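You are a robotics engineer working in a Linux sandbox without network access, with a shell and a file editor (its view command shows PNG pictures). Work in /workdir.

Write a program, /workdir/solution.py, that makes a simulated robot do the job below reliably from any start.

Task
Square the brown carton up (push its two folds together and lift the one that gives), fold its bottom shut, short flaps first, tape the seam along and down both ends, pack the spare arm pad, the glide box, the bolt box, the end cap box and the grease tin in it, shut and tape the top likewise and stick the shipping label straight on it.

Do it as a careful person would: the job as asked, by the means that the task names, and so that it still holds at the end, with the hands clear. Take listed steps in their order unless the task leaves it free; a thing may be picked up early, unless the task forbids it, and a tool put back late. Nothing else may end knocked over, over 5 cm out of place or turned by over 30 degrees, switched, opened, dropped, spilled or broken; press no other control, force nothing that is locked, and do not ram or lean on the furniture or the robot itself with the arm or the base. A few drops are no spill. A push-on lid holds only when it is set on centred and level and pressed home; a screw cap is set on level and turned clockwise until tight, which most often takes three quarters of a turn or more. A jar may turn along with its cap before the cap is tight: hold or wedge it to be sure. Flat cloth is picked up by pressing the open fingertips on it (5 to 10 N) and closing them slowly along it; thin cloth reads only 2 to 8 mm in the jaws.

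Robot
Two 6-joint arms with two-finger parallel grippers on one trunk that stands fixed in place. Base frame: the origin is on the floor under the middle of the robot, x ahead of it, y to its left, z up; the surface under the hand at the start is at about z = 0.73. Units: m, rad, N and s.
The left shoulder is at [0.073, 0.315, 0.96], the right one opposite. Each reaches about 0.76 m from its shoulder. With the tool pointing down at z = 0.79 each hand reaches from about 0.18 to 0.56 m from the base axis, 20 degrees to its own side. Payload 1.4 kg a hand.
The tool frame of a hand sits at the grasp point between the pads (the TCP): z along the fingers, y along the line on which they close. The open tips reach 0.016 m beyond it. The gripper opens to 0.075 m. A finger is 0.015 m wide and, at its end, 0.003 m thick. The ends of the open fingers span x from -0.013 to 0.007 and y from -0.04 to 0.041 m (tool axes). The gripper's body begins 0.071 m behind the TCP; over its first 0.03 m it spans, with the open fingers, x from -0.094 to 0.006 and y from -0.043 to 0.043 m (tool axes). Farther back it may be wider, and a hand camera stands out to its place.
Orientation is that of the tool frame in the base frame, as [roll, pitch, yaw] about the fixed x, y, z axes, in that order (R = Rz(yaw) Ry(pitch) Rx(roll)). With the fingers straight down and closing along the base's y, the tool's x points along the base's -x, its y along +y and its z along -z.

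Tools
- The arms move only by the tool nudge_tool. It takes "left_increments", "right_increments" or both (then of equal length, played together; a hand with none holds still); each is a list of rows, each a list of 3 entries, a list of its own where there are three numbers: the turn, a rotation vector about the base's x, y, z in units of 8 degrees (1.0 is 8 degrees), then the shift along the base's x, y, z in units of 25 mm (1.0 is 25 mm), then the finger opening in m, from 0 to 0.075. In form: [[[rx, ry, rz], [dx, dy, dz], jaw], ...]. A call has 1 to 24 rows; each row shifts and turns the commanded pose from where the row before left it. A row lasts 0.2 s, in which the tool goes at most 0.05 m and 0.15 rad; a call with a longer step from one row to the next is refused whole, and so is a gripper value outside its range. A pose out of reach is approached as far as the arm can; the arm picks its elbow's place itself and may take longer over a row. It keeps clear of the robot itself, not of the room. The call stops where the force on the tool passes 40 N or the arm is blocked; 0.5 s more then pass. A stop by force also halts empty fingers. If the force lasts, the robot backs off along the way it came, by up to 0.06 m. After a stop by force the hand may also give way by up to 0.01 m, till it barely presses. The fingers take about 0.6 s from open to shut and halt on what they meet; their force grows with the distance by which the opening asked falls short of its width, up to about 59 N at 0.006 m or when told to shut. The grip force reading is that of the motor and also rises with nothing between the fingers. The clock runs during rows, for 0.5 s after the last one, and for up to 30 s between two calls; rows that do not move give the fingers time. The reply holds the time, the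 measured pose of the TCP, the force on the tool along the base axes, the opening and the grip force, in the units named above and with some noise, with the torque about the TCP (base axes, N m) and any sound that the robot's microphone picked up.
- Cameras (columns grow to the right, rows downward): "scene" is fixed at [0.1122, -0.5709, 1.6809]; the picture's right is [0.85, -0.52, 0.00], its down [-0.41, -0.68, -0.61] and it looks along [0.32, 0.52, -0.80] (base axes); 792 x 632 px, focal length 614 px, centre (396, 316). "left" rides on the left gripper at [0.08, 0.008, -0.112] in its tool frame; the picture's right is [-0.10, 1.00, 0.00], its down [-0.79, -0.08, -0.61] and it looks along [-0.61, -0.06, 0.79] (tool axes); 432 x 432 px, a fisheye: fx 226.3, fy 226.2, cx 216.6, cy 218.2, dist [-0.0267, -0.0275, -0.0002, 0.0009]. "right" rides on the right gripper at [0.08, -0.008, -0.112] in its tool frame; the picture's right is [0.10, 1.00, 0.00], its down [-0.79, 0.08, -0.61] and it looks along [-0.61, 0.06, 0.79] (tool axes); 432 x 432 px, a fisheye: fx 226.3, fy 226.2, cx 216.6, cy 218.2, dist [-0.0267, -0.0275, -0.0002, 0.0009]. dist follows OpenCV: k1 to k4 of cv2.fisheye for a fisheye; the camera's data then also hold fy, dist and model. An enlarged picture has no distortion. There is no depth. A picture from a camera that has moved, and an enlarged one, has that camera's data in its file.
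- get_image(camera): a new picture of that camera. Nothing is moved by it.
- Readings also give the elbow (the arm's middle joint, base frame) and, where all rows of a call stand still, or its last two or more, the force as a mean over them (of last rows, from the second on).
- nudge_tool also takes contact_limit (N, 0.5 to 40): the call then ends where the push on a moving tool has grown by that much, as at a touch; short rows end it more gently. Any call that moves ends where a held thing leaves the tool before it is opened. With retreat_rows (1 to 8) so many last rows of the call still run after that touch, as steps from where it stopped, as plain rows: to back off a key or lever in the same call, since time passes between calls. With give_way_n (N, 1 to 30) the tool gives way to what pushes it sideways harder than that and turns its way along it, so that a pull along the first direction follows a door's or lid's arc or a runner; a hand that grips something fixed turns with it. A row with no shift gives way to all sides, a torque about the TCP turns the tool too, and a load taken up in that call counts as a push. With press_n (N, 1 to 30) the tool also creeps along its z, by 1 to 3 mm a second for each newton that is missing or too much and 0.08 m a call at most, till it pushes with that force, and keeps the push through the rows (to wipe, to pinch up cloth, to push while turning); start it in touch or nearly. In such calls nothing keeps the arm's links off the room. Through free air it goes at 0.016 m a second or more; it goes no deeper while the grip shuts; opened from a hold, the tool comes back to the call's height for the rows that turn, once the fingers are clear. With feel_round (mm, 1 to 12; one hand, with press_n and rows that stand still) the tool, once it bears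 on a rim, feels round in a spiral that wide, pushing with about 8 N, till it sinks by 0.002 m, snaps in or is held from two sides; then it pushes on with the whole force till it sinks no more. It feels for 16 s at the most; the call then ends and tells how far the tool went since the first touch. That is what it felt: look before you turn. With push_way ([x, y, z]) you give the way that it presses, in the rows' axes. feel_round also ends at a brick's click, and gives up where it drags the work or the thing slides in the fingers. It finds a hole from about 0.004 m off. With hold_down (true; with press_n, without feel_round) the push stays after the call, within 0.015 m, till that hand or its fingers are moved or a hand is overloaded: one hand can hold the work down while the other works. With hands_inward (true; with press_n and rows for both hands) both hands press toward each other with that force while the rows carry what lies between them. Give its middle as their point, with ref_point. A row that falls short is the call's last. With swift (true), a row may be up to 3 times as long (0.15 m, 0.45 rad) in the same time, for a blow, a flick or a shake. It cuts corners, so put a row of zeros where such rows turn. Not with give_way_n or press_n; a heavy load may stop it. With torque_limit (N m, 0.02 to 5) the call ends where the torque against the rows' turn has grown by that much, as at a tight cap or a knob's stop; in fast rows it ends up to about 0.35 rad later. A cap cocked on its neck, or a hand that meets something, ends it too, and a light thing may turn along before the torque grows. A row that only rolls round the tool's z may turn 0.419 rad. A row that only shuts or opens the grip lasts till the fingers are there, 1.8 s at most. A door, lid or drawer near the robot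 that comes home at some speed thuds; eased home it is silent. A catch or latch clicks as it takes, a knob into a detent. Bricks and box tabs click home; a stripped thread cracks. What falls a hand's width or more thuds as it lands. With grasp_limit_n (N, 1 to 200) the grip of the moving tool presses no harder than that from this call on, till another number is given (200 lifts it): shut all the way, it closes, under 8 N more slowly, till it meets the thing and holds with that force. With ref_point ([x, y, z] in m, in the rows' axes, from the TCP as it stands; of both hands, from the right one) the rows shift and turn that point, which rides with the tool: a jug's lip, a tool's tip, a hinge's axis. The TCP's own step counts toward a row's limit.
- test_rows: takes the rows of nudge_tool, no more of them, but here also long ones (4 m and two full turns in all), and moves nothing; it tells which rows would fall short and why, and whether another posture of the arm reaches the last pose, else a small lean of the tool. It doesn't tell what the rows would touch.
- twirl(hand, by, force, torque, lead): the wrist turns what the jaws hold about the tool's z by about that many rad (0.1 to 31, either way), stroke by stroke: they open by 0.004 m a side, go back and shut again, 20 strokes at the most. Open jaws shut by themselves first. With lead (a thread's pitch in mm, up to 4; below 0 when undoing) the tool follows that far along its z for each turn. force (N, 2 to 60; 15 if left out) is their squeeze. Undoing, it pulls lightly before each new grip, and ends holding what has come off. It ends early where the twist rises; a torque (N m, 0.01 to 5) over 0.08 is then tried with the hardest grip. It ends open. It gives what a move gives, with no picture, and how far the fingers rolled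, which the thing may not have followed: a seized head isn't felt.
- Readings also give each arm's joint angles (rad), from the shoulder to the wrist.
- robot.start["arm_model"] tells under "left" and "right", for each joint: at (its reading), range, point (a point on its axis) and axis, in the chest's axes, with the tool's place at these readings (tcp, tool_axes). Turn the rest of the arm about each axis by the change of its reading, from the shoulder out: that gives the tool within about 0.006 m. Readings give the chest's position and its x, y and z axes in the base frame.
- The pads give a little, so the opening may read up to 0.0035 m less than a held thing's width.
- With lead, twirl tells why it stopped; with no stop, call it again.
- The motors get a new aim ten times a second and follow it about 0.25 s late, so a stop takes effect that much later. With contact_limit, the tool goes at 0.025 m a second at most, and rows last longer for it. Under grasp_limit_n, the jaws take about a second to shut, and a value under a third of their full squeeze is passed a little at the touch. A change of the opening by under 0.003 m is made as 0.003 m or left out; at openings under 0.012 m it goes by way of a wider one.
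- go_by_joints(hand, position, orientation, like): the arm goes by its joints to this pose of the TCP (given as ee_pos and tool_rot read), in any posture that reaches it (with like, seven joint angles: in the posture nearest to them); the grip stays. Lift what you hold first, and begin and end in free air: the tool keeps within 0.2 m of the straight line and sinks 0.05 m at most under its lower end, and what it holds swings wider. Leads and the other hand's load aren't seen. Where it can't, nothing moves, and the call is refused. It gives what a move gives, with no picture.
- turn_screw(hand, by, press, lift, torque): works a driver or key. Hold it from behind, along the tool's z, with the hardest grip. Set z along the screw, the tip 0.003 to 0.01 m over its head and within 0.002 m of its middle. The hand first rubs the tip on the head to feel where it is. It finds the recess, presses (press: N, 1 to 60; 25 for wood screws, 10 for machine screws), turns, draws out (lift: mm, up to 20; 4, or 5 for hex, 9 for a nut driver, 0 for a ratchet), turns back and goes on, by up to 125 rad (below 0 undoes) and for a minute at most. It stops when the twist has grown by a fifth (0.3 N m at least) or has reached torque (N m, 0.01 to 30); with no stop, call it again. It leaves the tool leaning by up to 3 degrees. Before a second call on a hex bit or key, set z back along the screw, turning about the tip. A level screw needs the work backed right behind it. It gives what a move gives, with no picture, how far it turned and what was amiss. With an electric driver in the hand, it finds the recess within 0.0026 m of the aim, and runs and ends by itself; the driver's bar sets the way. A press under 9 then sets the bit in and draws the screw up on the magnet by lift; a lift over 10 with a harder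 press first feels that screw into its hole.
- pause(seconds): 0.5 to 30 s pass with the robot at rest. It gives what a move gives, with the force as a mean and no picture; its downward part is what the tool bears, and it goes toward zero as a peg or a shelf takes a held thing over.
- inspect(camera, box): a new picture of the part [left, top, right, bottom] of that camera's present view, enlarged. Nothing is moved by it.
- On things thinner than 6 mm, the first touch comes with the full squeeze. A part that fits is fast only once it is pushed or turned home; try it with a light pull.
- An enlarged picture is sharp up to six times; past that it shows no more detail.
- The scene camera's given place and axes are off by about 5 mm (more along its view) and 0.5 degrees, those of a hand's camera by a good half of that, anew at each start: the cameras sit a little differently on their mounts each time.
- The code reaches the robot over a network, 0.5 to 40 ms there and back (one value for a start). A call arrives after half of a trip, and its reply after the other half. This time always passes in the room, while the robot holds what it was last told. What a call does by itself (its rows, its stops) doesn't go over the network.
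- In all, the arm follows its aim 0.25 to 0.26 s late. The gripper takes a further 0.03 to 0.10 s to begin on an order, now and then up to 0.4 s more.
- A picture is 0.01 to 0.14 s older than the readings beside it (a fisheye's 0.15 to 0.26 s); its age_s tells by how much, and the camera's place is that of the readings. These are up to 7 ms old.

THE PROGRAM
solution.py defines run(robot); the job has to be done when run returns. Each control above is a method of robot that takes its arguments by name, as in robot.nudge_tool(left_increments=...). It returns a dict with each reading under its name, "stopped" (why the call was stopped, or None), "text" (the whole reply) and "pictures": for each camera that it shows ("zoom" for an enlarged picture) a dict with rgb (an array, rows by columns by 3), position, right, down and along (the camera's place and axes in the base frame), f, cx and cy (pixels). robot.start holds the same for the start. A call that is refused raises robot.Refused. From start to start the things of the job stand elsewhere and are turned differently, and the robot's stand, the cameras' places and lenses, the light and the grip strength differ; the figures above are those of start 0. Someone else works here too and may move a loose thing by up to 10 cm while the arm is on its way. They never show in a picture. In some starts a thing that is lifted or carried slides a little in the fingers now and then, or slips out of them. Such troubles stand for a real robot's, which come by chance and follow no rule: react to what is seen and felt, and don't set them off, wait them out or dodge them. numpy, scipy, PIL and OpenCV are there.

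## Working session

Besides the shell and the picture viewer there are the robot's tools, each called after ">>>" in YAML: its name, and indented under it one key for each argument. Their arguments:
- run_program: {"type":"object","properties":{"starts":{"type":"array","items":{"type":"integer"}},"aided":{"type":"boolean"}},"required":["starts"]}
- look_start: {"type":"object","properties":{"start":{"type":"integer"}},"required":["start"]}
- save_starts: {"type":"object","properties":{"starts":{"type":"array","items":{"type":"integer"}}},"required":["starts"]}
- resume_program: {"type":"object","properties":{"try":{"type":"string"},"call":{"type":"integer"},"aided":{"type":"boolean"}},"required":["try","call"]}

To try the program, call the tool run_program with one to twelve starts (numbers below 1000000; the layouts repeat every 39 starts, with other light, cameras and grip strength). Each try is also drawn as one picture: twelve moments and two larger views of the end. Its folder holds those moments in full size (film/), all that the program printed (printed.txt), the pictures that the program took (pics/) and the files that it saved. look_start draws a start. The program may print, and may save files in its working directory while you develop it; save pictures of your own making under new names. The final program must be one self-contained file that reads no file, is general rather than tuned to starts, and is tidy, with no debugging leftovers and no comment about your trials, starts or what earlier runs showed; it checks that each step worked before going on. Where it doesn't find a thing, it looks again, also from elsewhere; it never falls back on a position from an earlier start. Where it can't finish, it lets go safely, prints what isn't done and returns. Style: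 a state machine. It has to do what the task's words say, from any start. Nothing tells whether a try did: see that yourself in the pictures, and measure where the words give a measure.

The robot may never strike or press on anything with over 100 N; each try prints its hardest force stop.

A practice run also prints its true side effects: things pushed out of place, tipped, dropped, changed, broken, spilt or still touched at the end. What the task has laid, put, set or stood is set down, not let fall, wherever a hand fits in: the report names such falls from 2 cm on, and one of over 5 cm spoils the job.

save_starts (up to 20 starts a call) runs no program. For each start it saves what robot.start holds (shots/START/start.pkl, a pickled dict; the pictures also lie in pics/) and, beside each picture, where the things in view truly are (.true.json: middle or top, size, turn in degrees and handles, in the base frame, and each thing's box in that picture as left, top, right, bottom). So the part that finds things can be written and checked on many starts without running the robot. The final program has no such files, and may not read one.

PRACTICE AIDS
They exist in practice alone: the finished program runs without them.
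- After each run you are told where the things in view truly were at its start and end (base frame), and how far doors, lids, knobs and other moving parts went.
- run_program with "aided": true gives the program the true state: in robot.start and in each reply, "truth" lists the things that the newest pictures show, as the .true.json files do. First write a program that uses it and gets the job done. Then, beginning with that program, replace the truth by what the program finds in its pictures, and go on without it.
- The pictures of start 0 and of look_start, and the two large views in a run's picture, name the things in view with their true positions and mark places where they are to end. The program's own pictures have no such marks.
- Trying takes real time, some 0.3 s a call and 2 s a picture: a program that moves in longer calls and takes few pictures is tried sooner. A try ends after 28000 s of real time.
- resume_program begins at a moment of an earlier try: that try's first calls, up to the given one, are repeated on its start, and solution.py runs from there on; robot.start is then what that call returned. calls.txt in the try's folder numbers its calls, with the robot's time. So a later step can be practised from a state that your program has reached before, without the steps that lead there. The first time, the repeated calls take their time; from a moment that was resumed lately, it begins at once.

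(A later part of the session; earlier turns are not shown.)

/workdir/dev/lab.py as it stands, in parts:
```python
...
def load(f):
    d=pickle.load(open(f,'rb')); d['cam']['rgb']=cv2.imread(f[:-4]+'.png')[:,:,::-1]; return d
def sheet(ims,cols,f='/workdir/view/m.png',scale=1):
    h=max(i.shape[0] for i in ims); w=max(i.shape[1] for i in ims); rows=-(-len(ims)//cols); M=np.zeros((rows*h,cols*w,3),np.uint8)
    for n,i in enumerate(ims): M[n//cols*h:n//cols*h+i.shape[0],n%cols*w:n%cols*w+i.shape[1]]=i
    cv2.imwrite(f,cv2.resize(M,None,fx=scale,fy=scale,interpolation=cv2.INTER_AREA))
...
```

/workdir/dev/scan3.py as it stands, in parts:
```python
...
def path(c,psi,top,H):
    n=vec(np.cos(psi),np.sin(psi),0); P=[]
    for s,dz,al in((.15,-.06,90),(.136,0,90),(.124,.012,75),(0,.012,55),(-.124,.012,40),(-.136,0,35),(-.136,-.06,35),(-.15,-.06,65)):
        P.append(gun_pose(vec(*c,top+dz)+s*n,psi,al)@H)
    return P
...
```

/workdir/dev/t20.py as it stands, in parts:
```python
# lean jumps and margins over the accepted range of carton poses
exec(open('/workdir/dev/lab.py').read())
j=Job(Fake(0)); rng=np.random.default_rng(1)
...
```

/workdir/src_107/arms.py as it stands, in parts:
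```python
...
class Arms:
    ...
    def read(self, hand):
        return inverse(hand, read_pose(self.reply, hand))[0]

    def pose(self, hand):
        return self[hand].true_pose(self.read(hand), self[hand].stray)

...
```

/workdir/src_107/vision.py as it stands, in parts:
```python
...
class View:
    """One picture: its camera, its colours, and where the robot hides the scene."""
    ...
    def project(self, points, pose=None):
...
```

View /workdir/view/m.png

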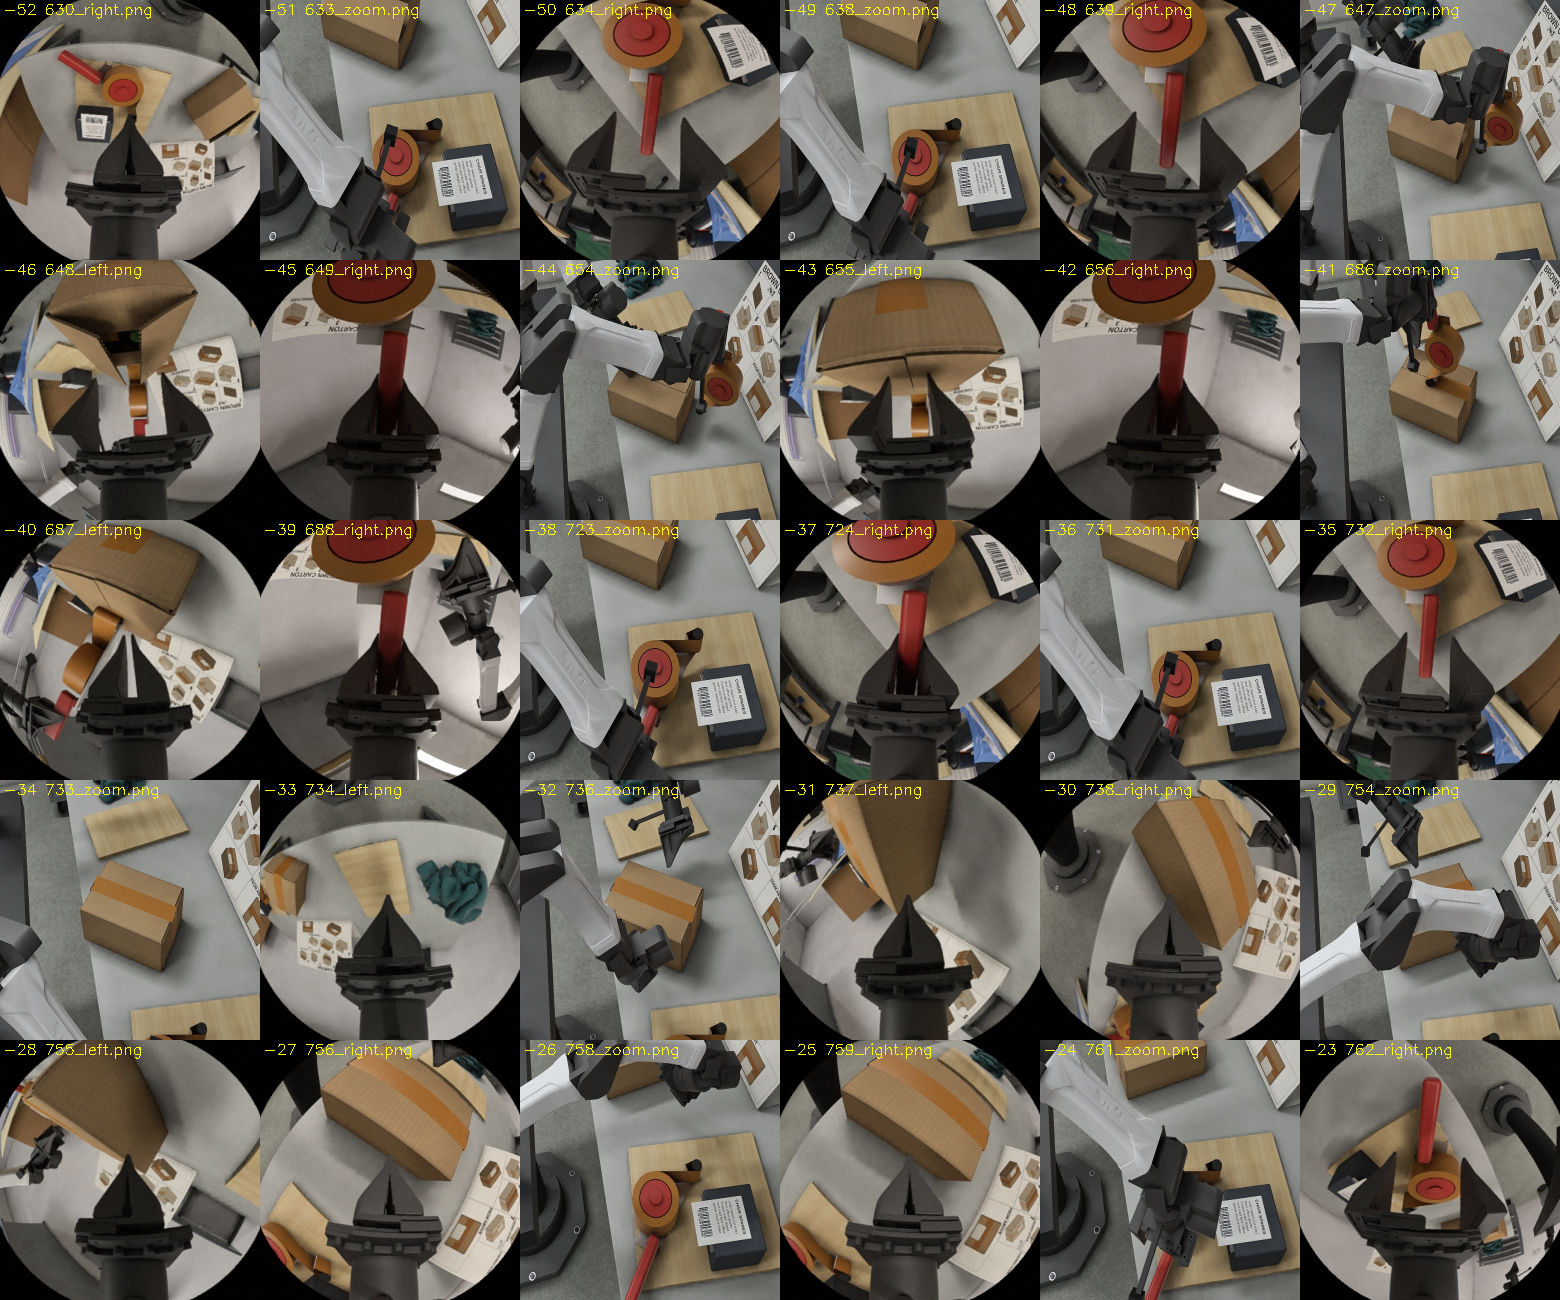

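```bash
cd /workdir && cat > dev/walls <<'E'
#!/usr/bin/env python3
exec(open('/workdir/dev/lab.py').read())
ims=[]; s=330
for r in sys.argv[1:]:
    files=sorted(glob.glob('/workdir/runs/%s/pics/*.png'%r),key=lambda f:int(os.path.basename(f).split('_')[0]))
    kind=[os.path.basename(f).split('_')[1][0] for f in files]; text=''.join(kind)
    k=text.rfind('zrzrzlz',0,len(text)-25)+4
    for f in files[k:k+2]:
        i=cv2.imread(f); v=View(dict(json.load(open(f[:-4]+'.json')),rgb=i)); P=np.array([0.46,-0.03,0.78]); c=v.project(P)[0]; h=0.19*v.focal[0]/np.linalg.norm(P-v.pose[:3,3])
        i=cv2.warpAffine(i,np.array([[s/2/h,0,s/2-c[0]*s/2/h],[0,s/2/h,s/2-c[1]*s/2/h]]),(s,s),flags=cv2.INTER_CUBIC)
        i=np.clip(i*(150/np.median(i[i>10])),0,255).astype(np.uint8); cv2.putText(i,r[-7:]+' '+os.path.basename(f),(3,14),0,.5,(255,0,0)); ims.append(i)
sheet(ims,4)
E
chmod +x dev/walls; dev/walls 108_start28 108_start29 108_start30 108_start31 108_start32 109_start33 109_start34 109_start35 109_start36 109_start37
```

```text
(no output)
```

View /workdir/view/m.png

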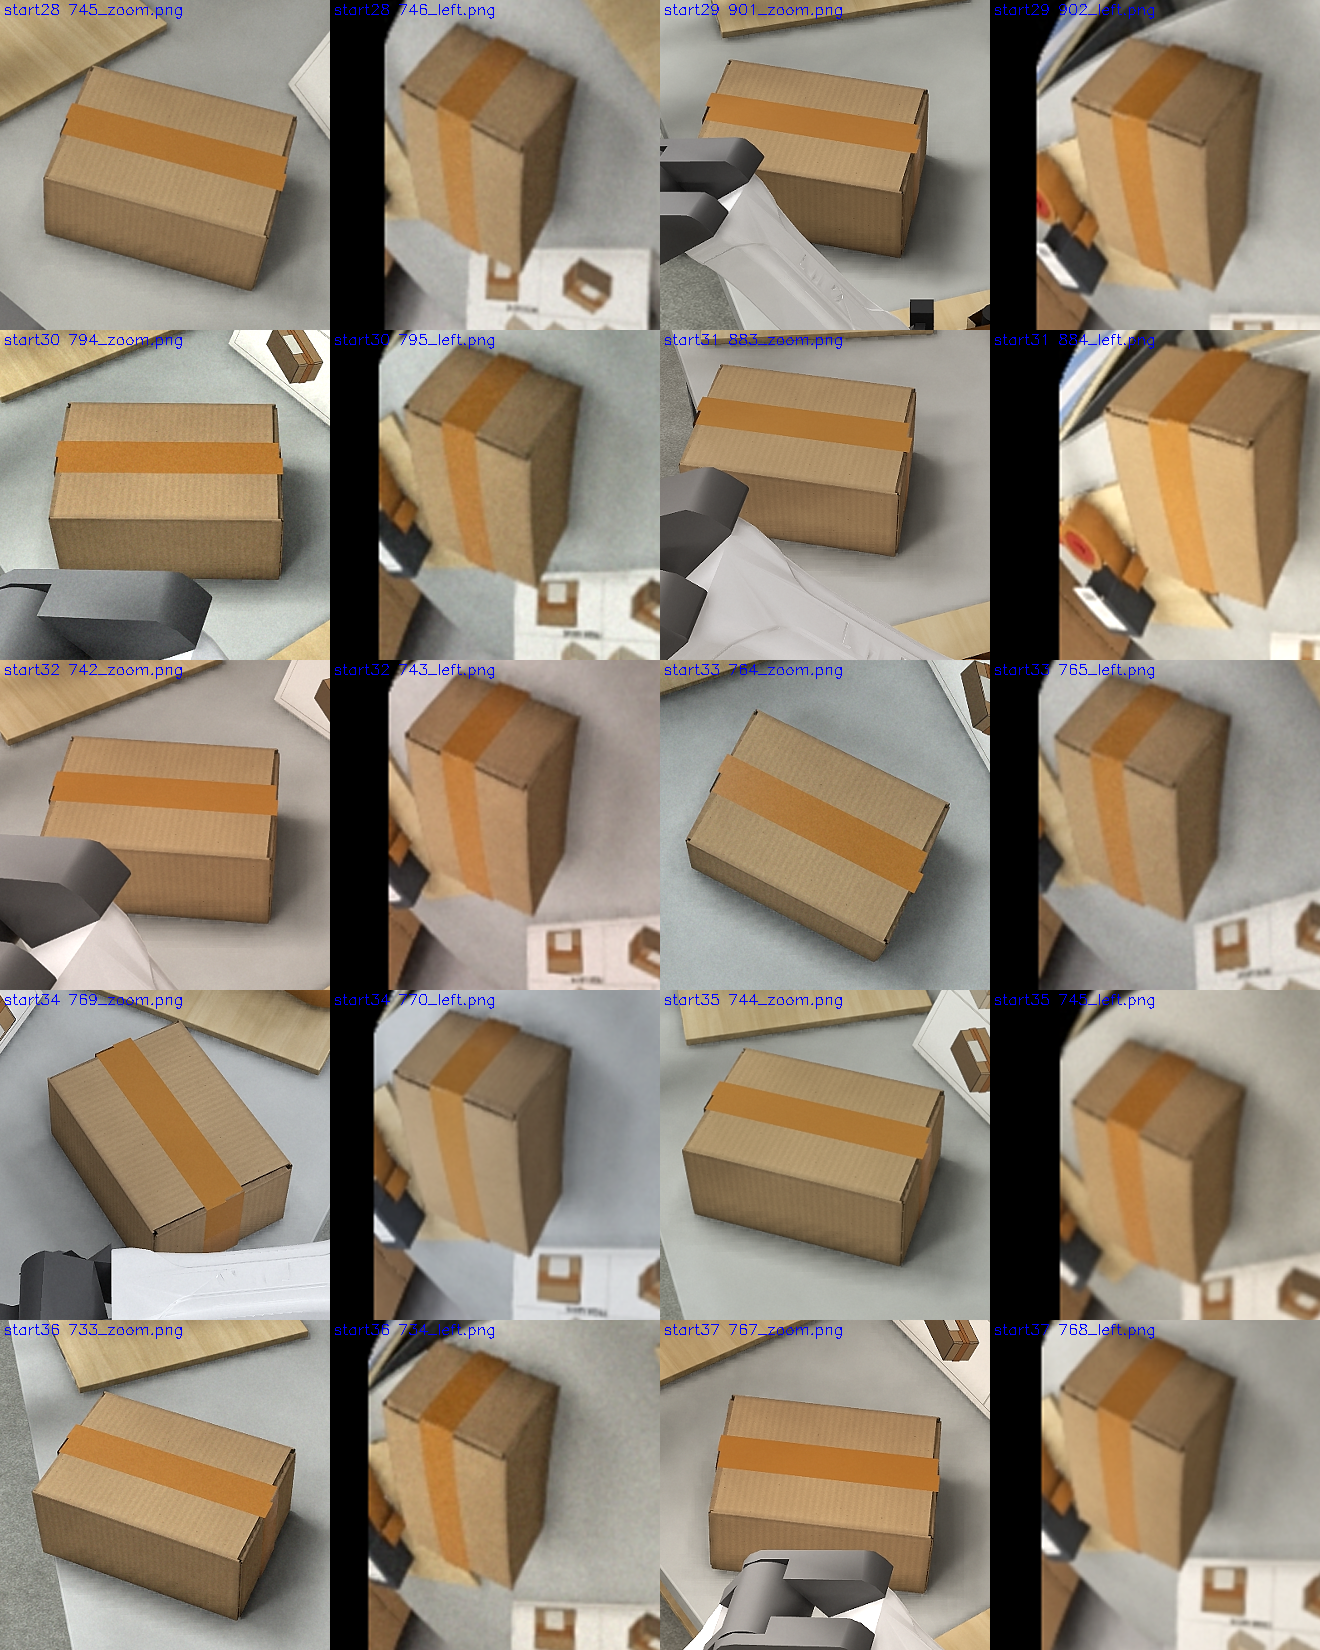

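```bash
cd /workdir && dev/pc 108_start29 300 5 498 499 505 506 507 >/dev/null; cp view/m.png view/a.png; dev/pc 108_start30 300 5 586 587 596 597 598; cp view/m.png view/b.png; dev/pc 109_start34 300 5 366 367 375 376 377; cp view/m.png view/c.png; dev/pc 109_start37 300 5 422 423 432 433 434; cp view/m.png view/d.png; dev/pc 109_start37 300 5 736 737 738 744 745; cp view/m.png view/e.png
python3 - <<'E'
import cv2,numpy as np
ims=[cv2.imread('/workdir/view/%s.png'%n) for n in 'abcde']
w=max(i.shape[1] for i in ims)
cv2.imwrite('/workdir/view/m.png',np.vstack([np.pad(i,((0,0),(0,w-i.shape[1]),(0,0))) for i in ims]))
E
for a in "108_start29 492 510" "108_start30 584 600" "109_start34 362 380" "109_start37 418 436" "109_start37 730 748"; do set -- $a; echo $1: $(awk -v a=$2 -v b=$3 '$1>=a && $1<=b {printf "%s:%s ",$1,substr($4,1,5)}' runs/$1/calls.txt); done
```

```text
108_start29: 492:nudge 493:inspe 494:get_i 495:nudge 496:nudge 497:nudge 498:nudge 499:nudge 500:nudge 501:nudge 502:pause 503:nudge 504:nudge 505:nudge 506:go_by 507:nudge 508:go_by 509:nudge 510:inspe
108_start30: 584:get_i 585:nudge 586:nudge 587:nudge 588:nudge 589:nudge 590:nudge 591:nudge 592:pause 593:nudge 594:nudge 595:nudge 596:nudge 597:go_by 598:nudge 599:go_by 600:nudge
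109_start34: 362:nudge 363:nudge 364:inspe 365:get_i 366:nudge 367:nudge 368:nudge 369:nudge 370:nudge 371:pause 372:nudge 373:nudge 374:nudge 375:go_by 376:nudge 377:go_by 378:nudge 379:inspe 380:get_i
109_start37: 418:get_i 419:nudge 420:nudge 421:nudge 422:inspe 423:get_i 424:nudge 425:nudge 426:nudge 427:nudge 428:pause 429:nudge 430:nudge 431:nudge 432:go_by 433:nudge 434:go_by 435:nudge 436:inspe
109_start37: 730:nudge 731:nudge 732:nudge 733:nudge 734:nudge 735:inspe 736:get_i 737:get_i 738:nudge 739:pause 740:nudge 741:nudge 742:nudge 743:nudge 744:inspe 745:get_i 746:get_i 747:nudge 748:inspe
```

View /workdir/view/m.png

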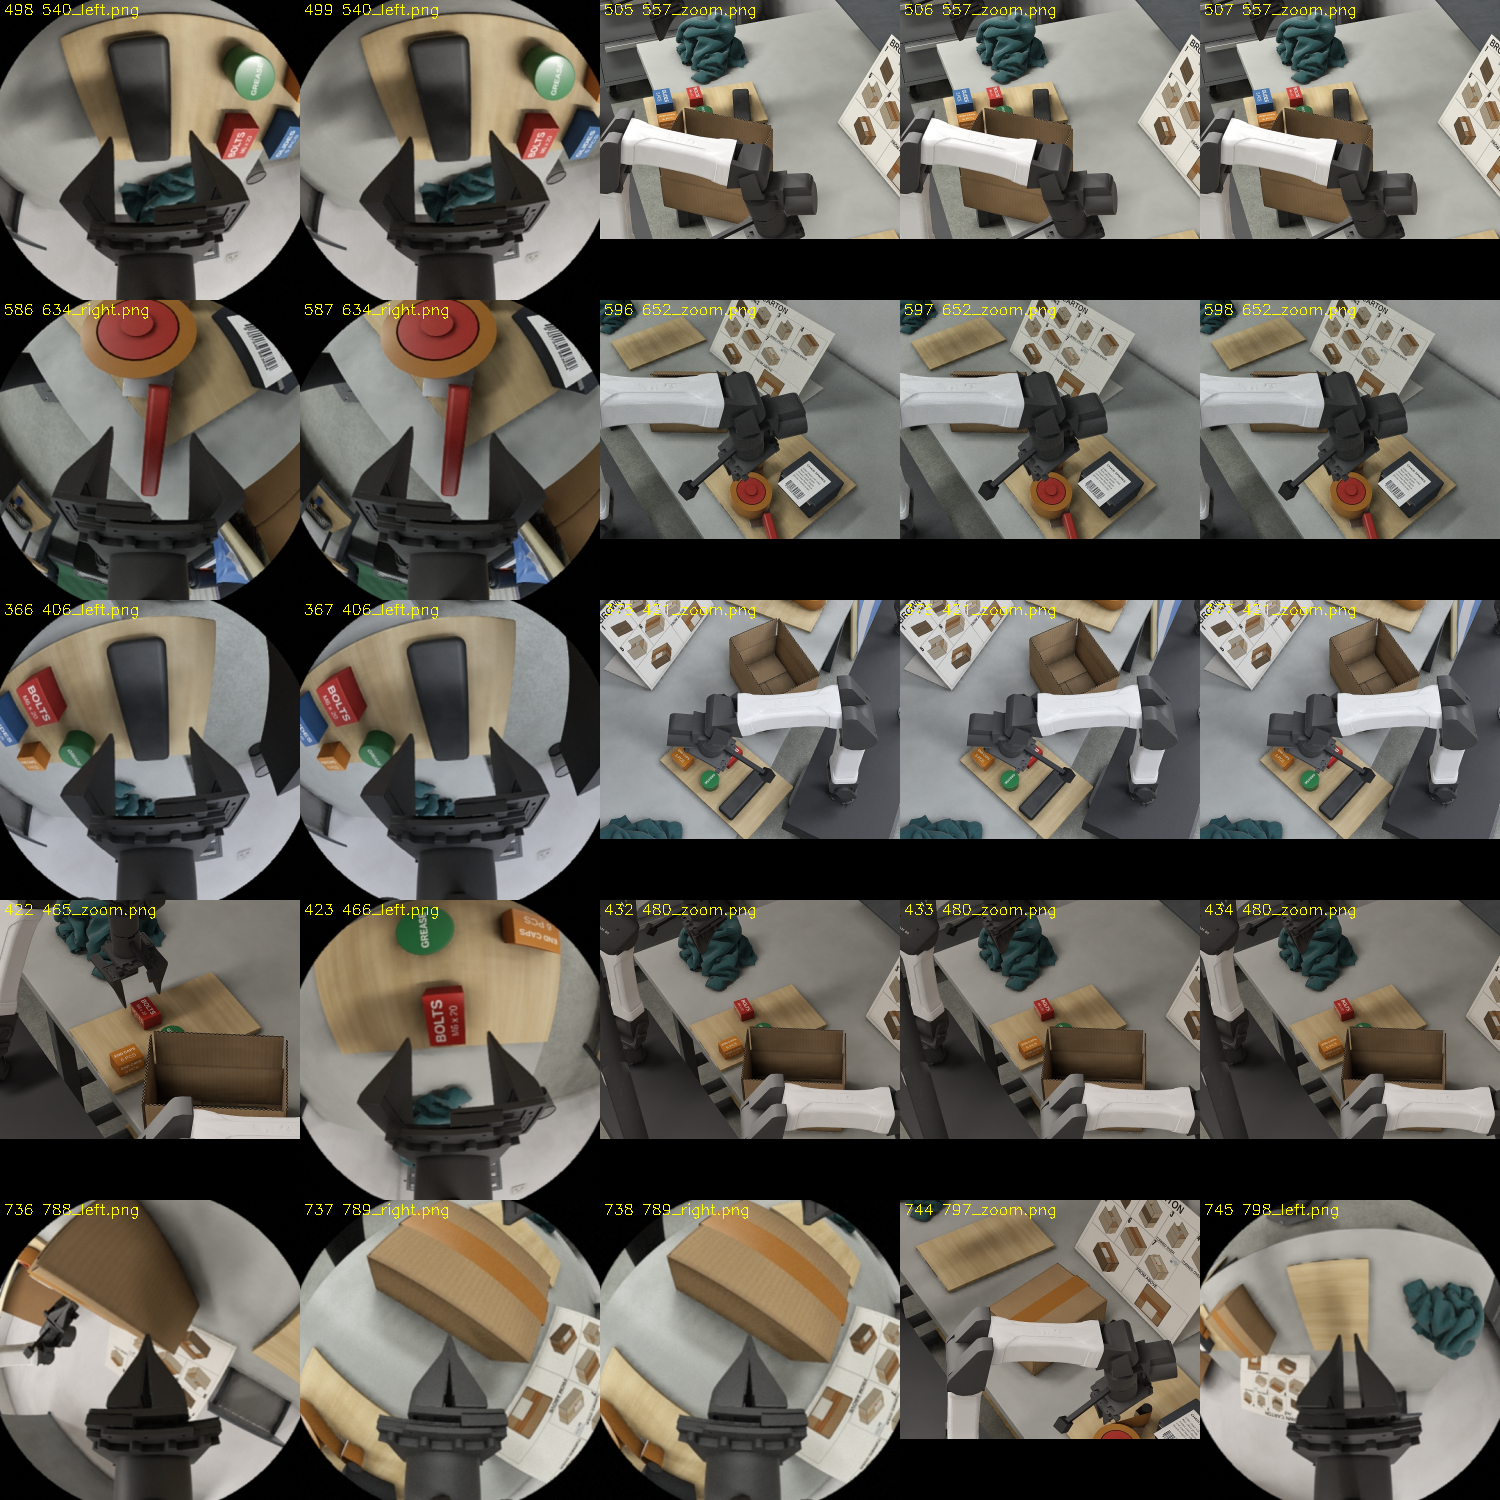

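```bash
cd /workdir && cmp solution.py runs/109_start37/solution.py && cmp solution.py runs/108_start28/solution.py && echo "same file as in all ten tries"; grep -n "^import\|^from" solution.py; grep -n -i "open(\|pickle\|truth\b\|trial\|debug\|todo" solution.py; for r in runs/108* runs/109*; do echo "$(basename $r): $(tr '\n' '|' < $r/printed.txt | cut -c1-190)"; done
```

```text
same file as in all ten tries
7:import re
8:from collections import Counter, namedtuple
9:from contextlib import suppress
11:import numpy as np
12:import cv2
13:from scipy.optimize import least_squares
14:from scipy.spatial.transform import Rotation
626:    """One arm: how its readings stray from the truth, what it was last told, and what it bears."""
108_start28: turn_over: the carton slipped out of the hands|The job is done.|
108_start29: tape: the tape didn't stick all the way|pack: stopped in row 7 (left hand): the held thing left the tool; the commanded pose is now the measured one|The job is done.|
108_start30: tape: stopped in row 8 (right hand): the held thing left the tool; the commanded pose is now the measured one|The job is done.|
108_start31: tape: the tape didn't stick all the way|The job is done.|
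108_start32: The job is done.|
109_start33: squeeze: a fingertip slipped off its fold|The job is done.|
109_start34: pack: stopped in row 4 (left hand): the held thing left the tool; the commanded pose is now the measured one|The job is done.|
109_start35: The job is done.|
109_start36: The job is done.|
109_start37: pack: stopped in row 5 (left hand): the held thing left the tool; the commanded pose is now the measured one|turn_carton: can't make out the carton|The job is done.|
```

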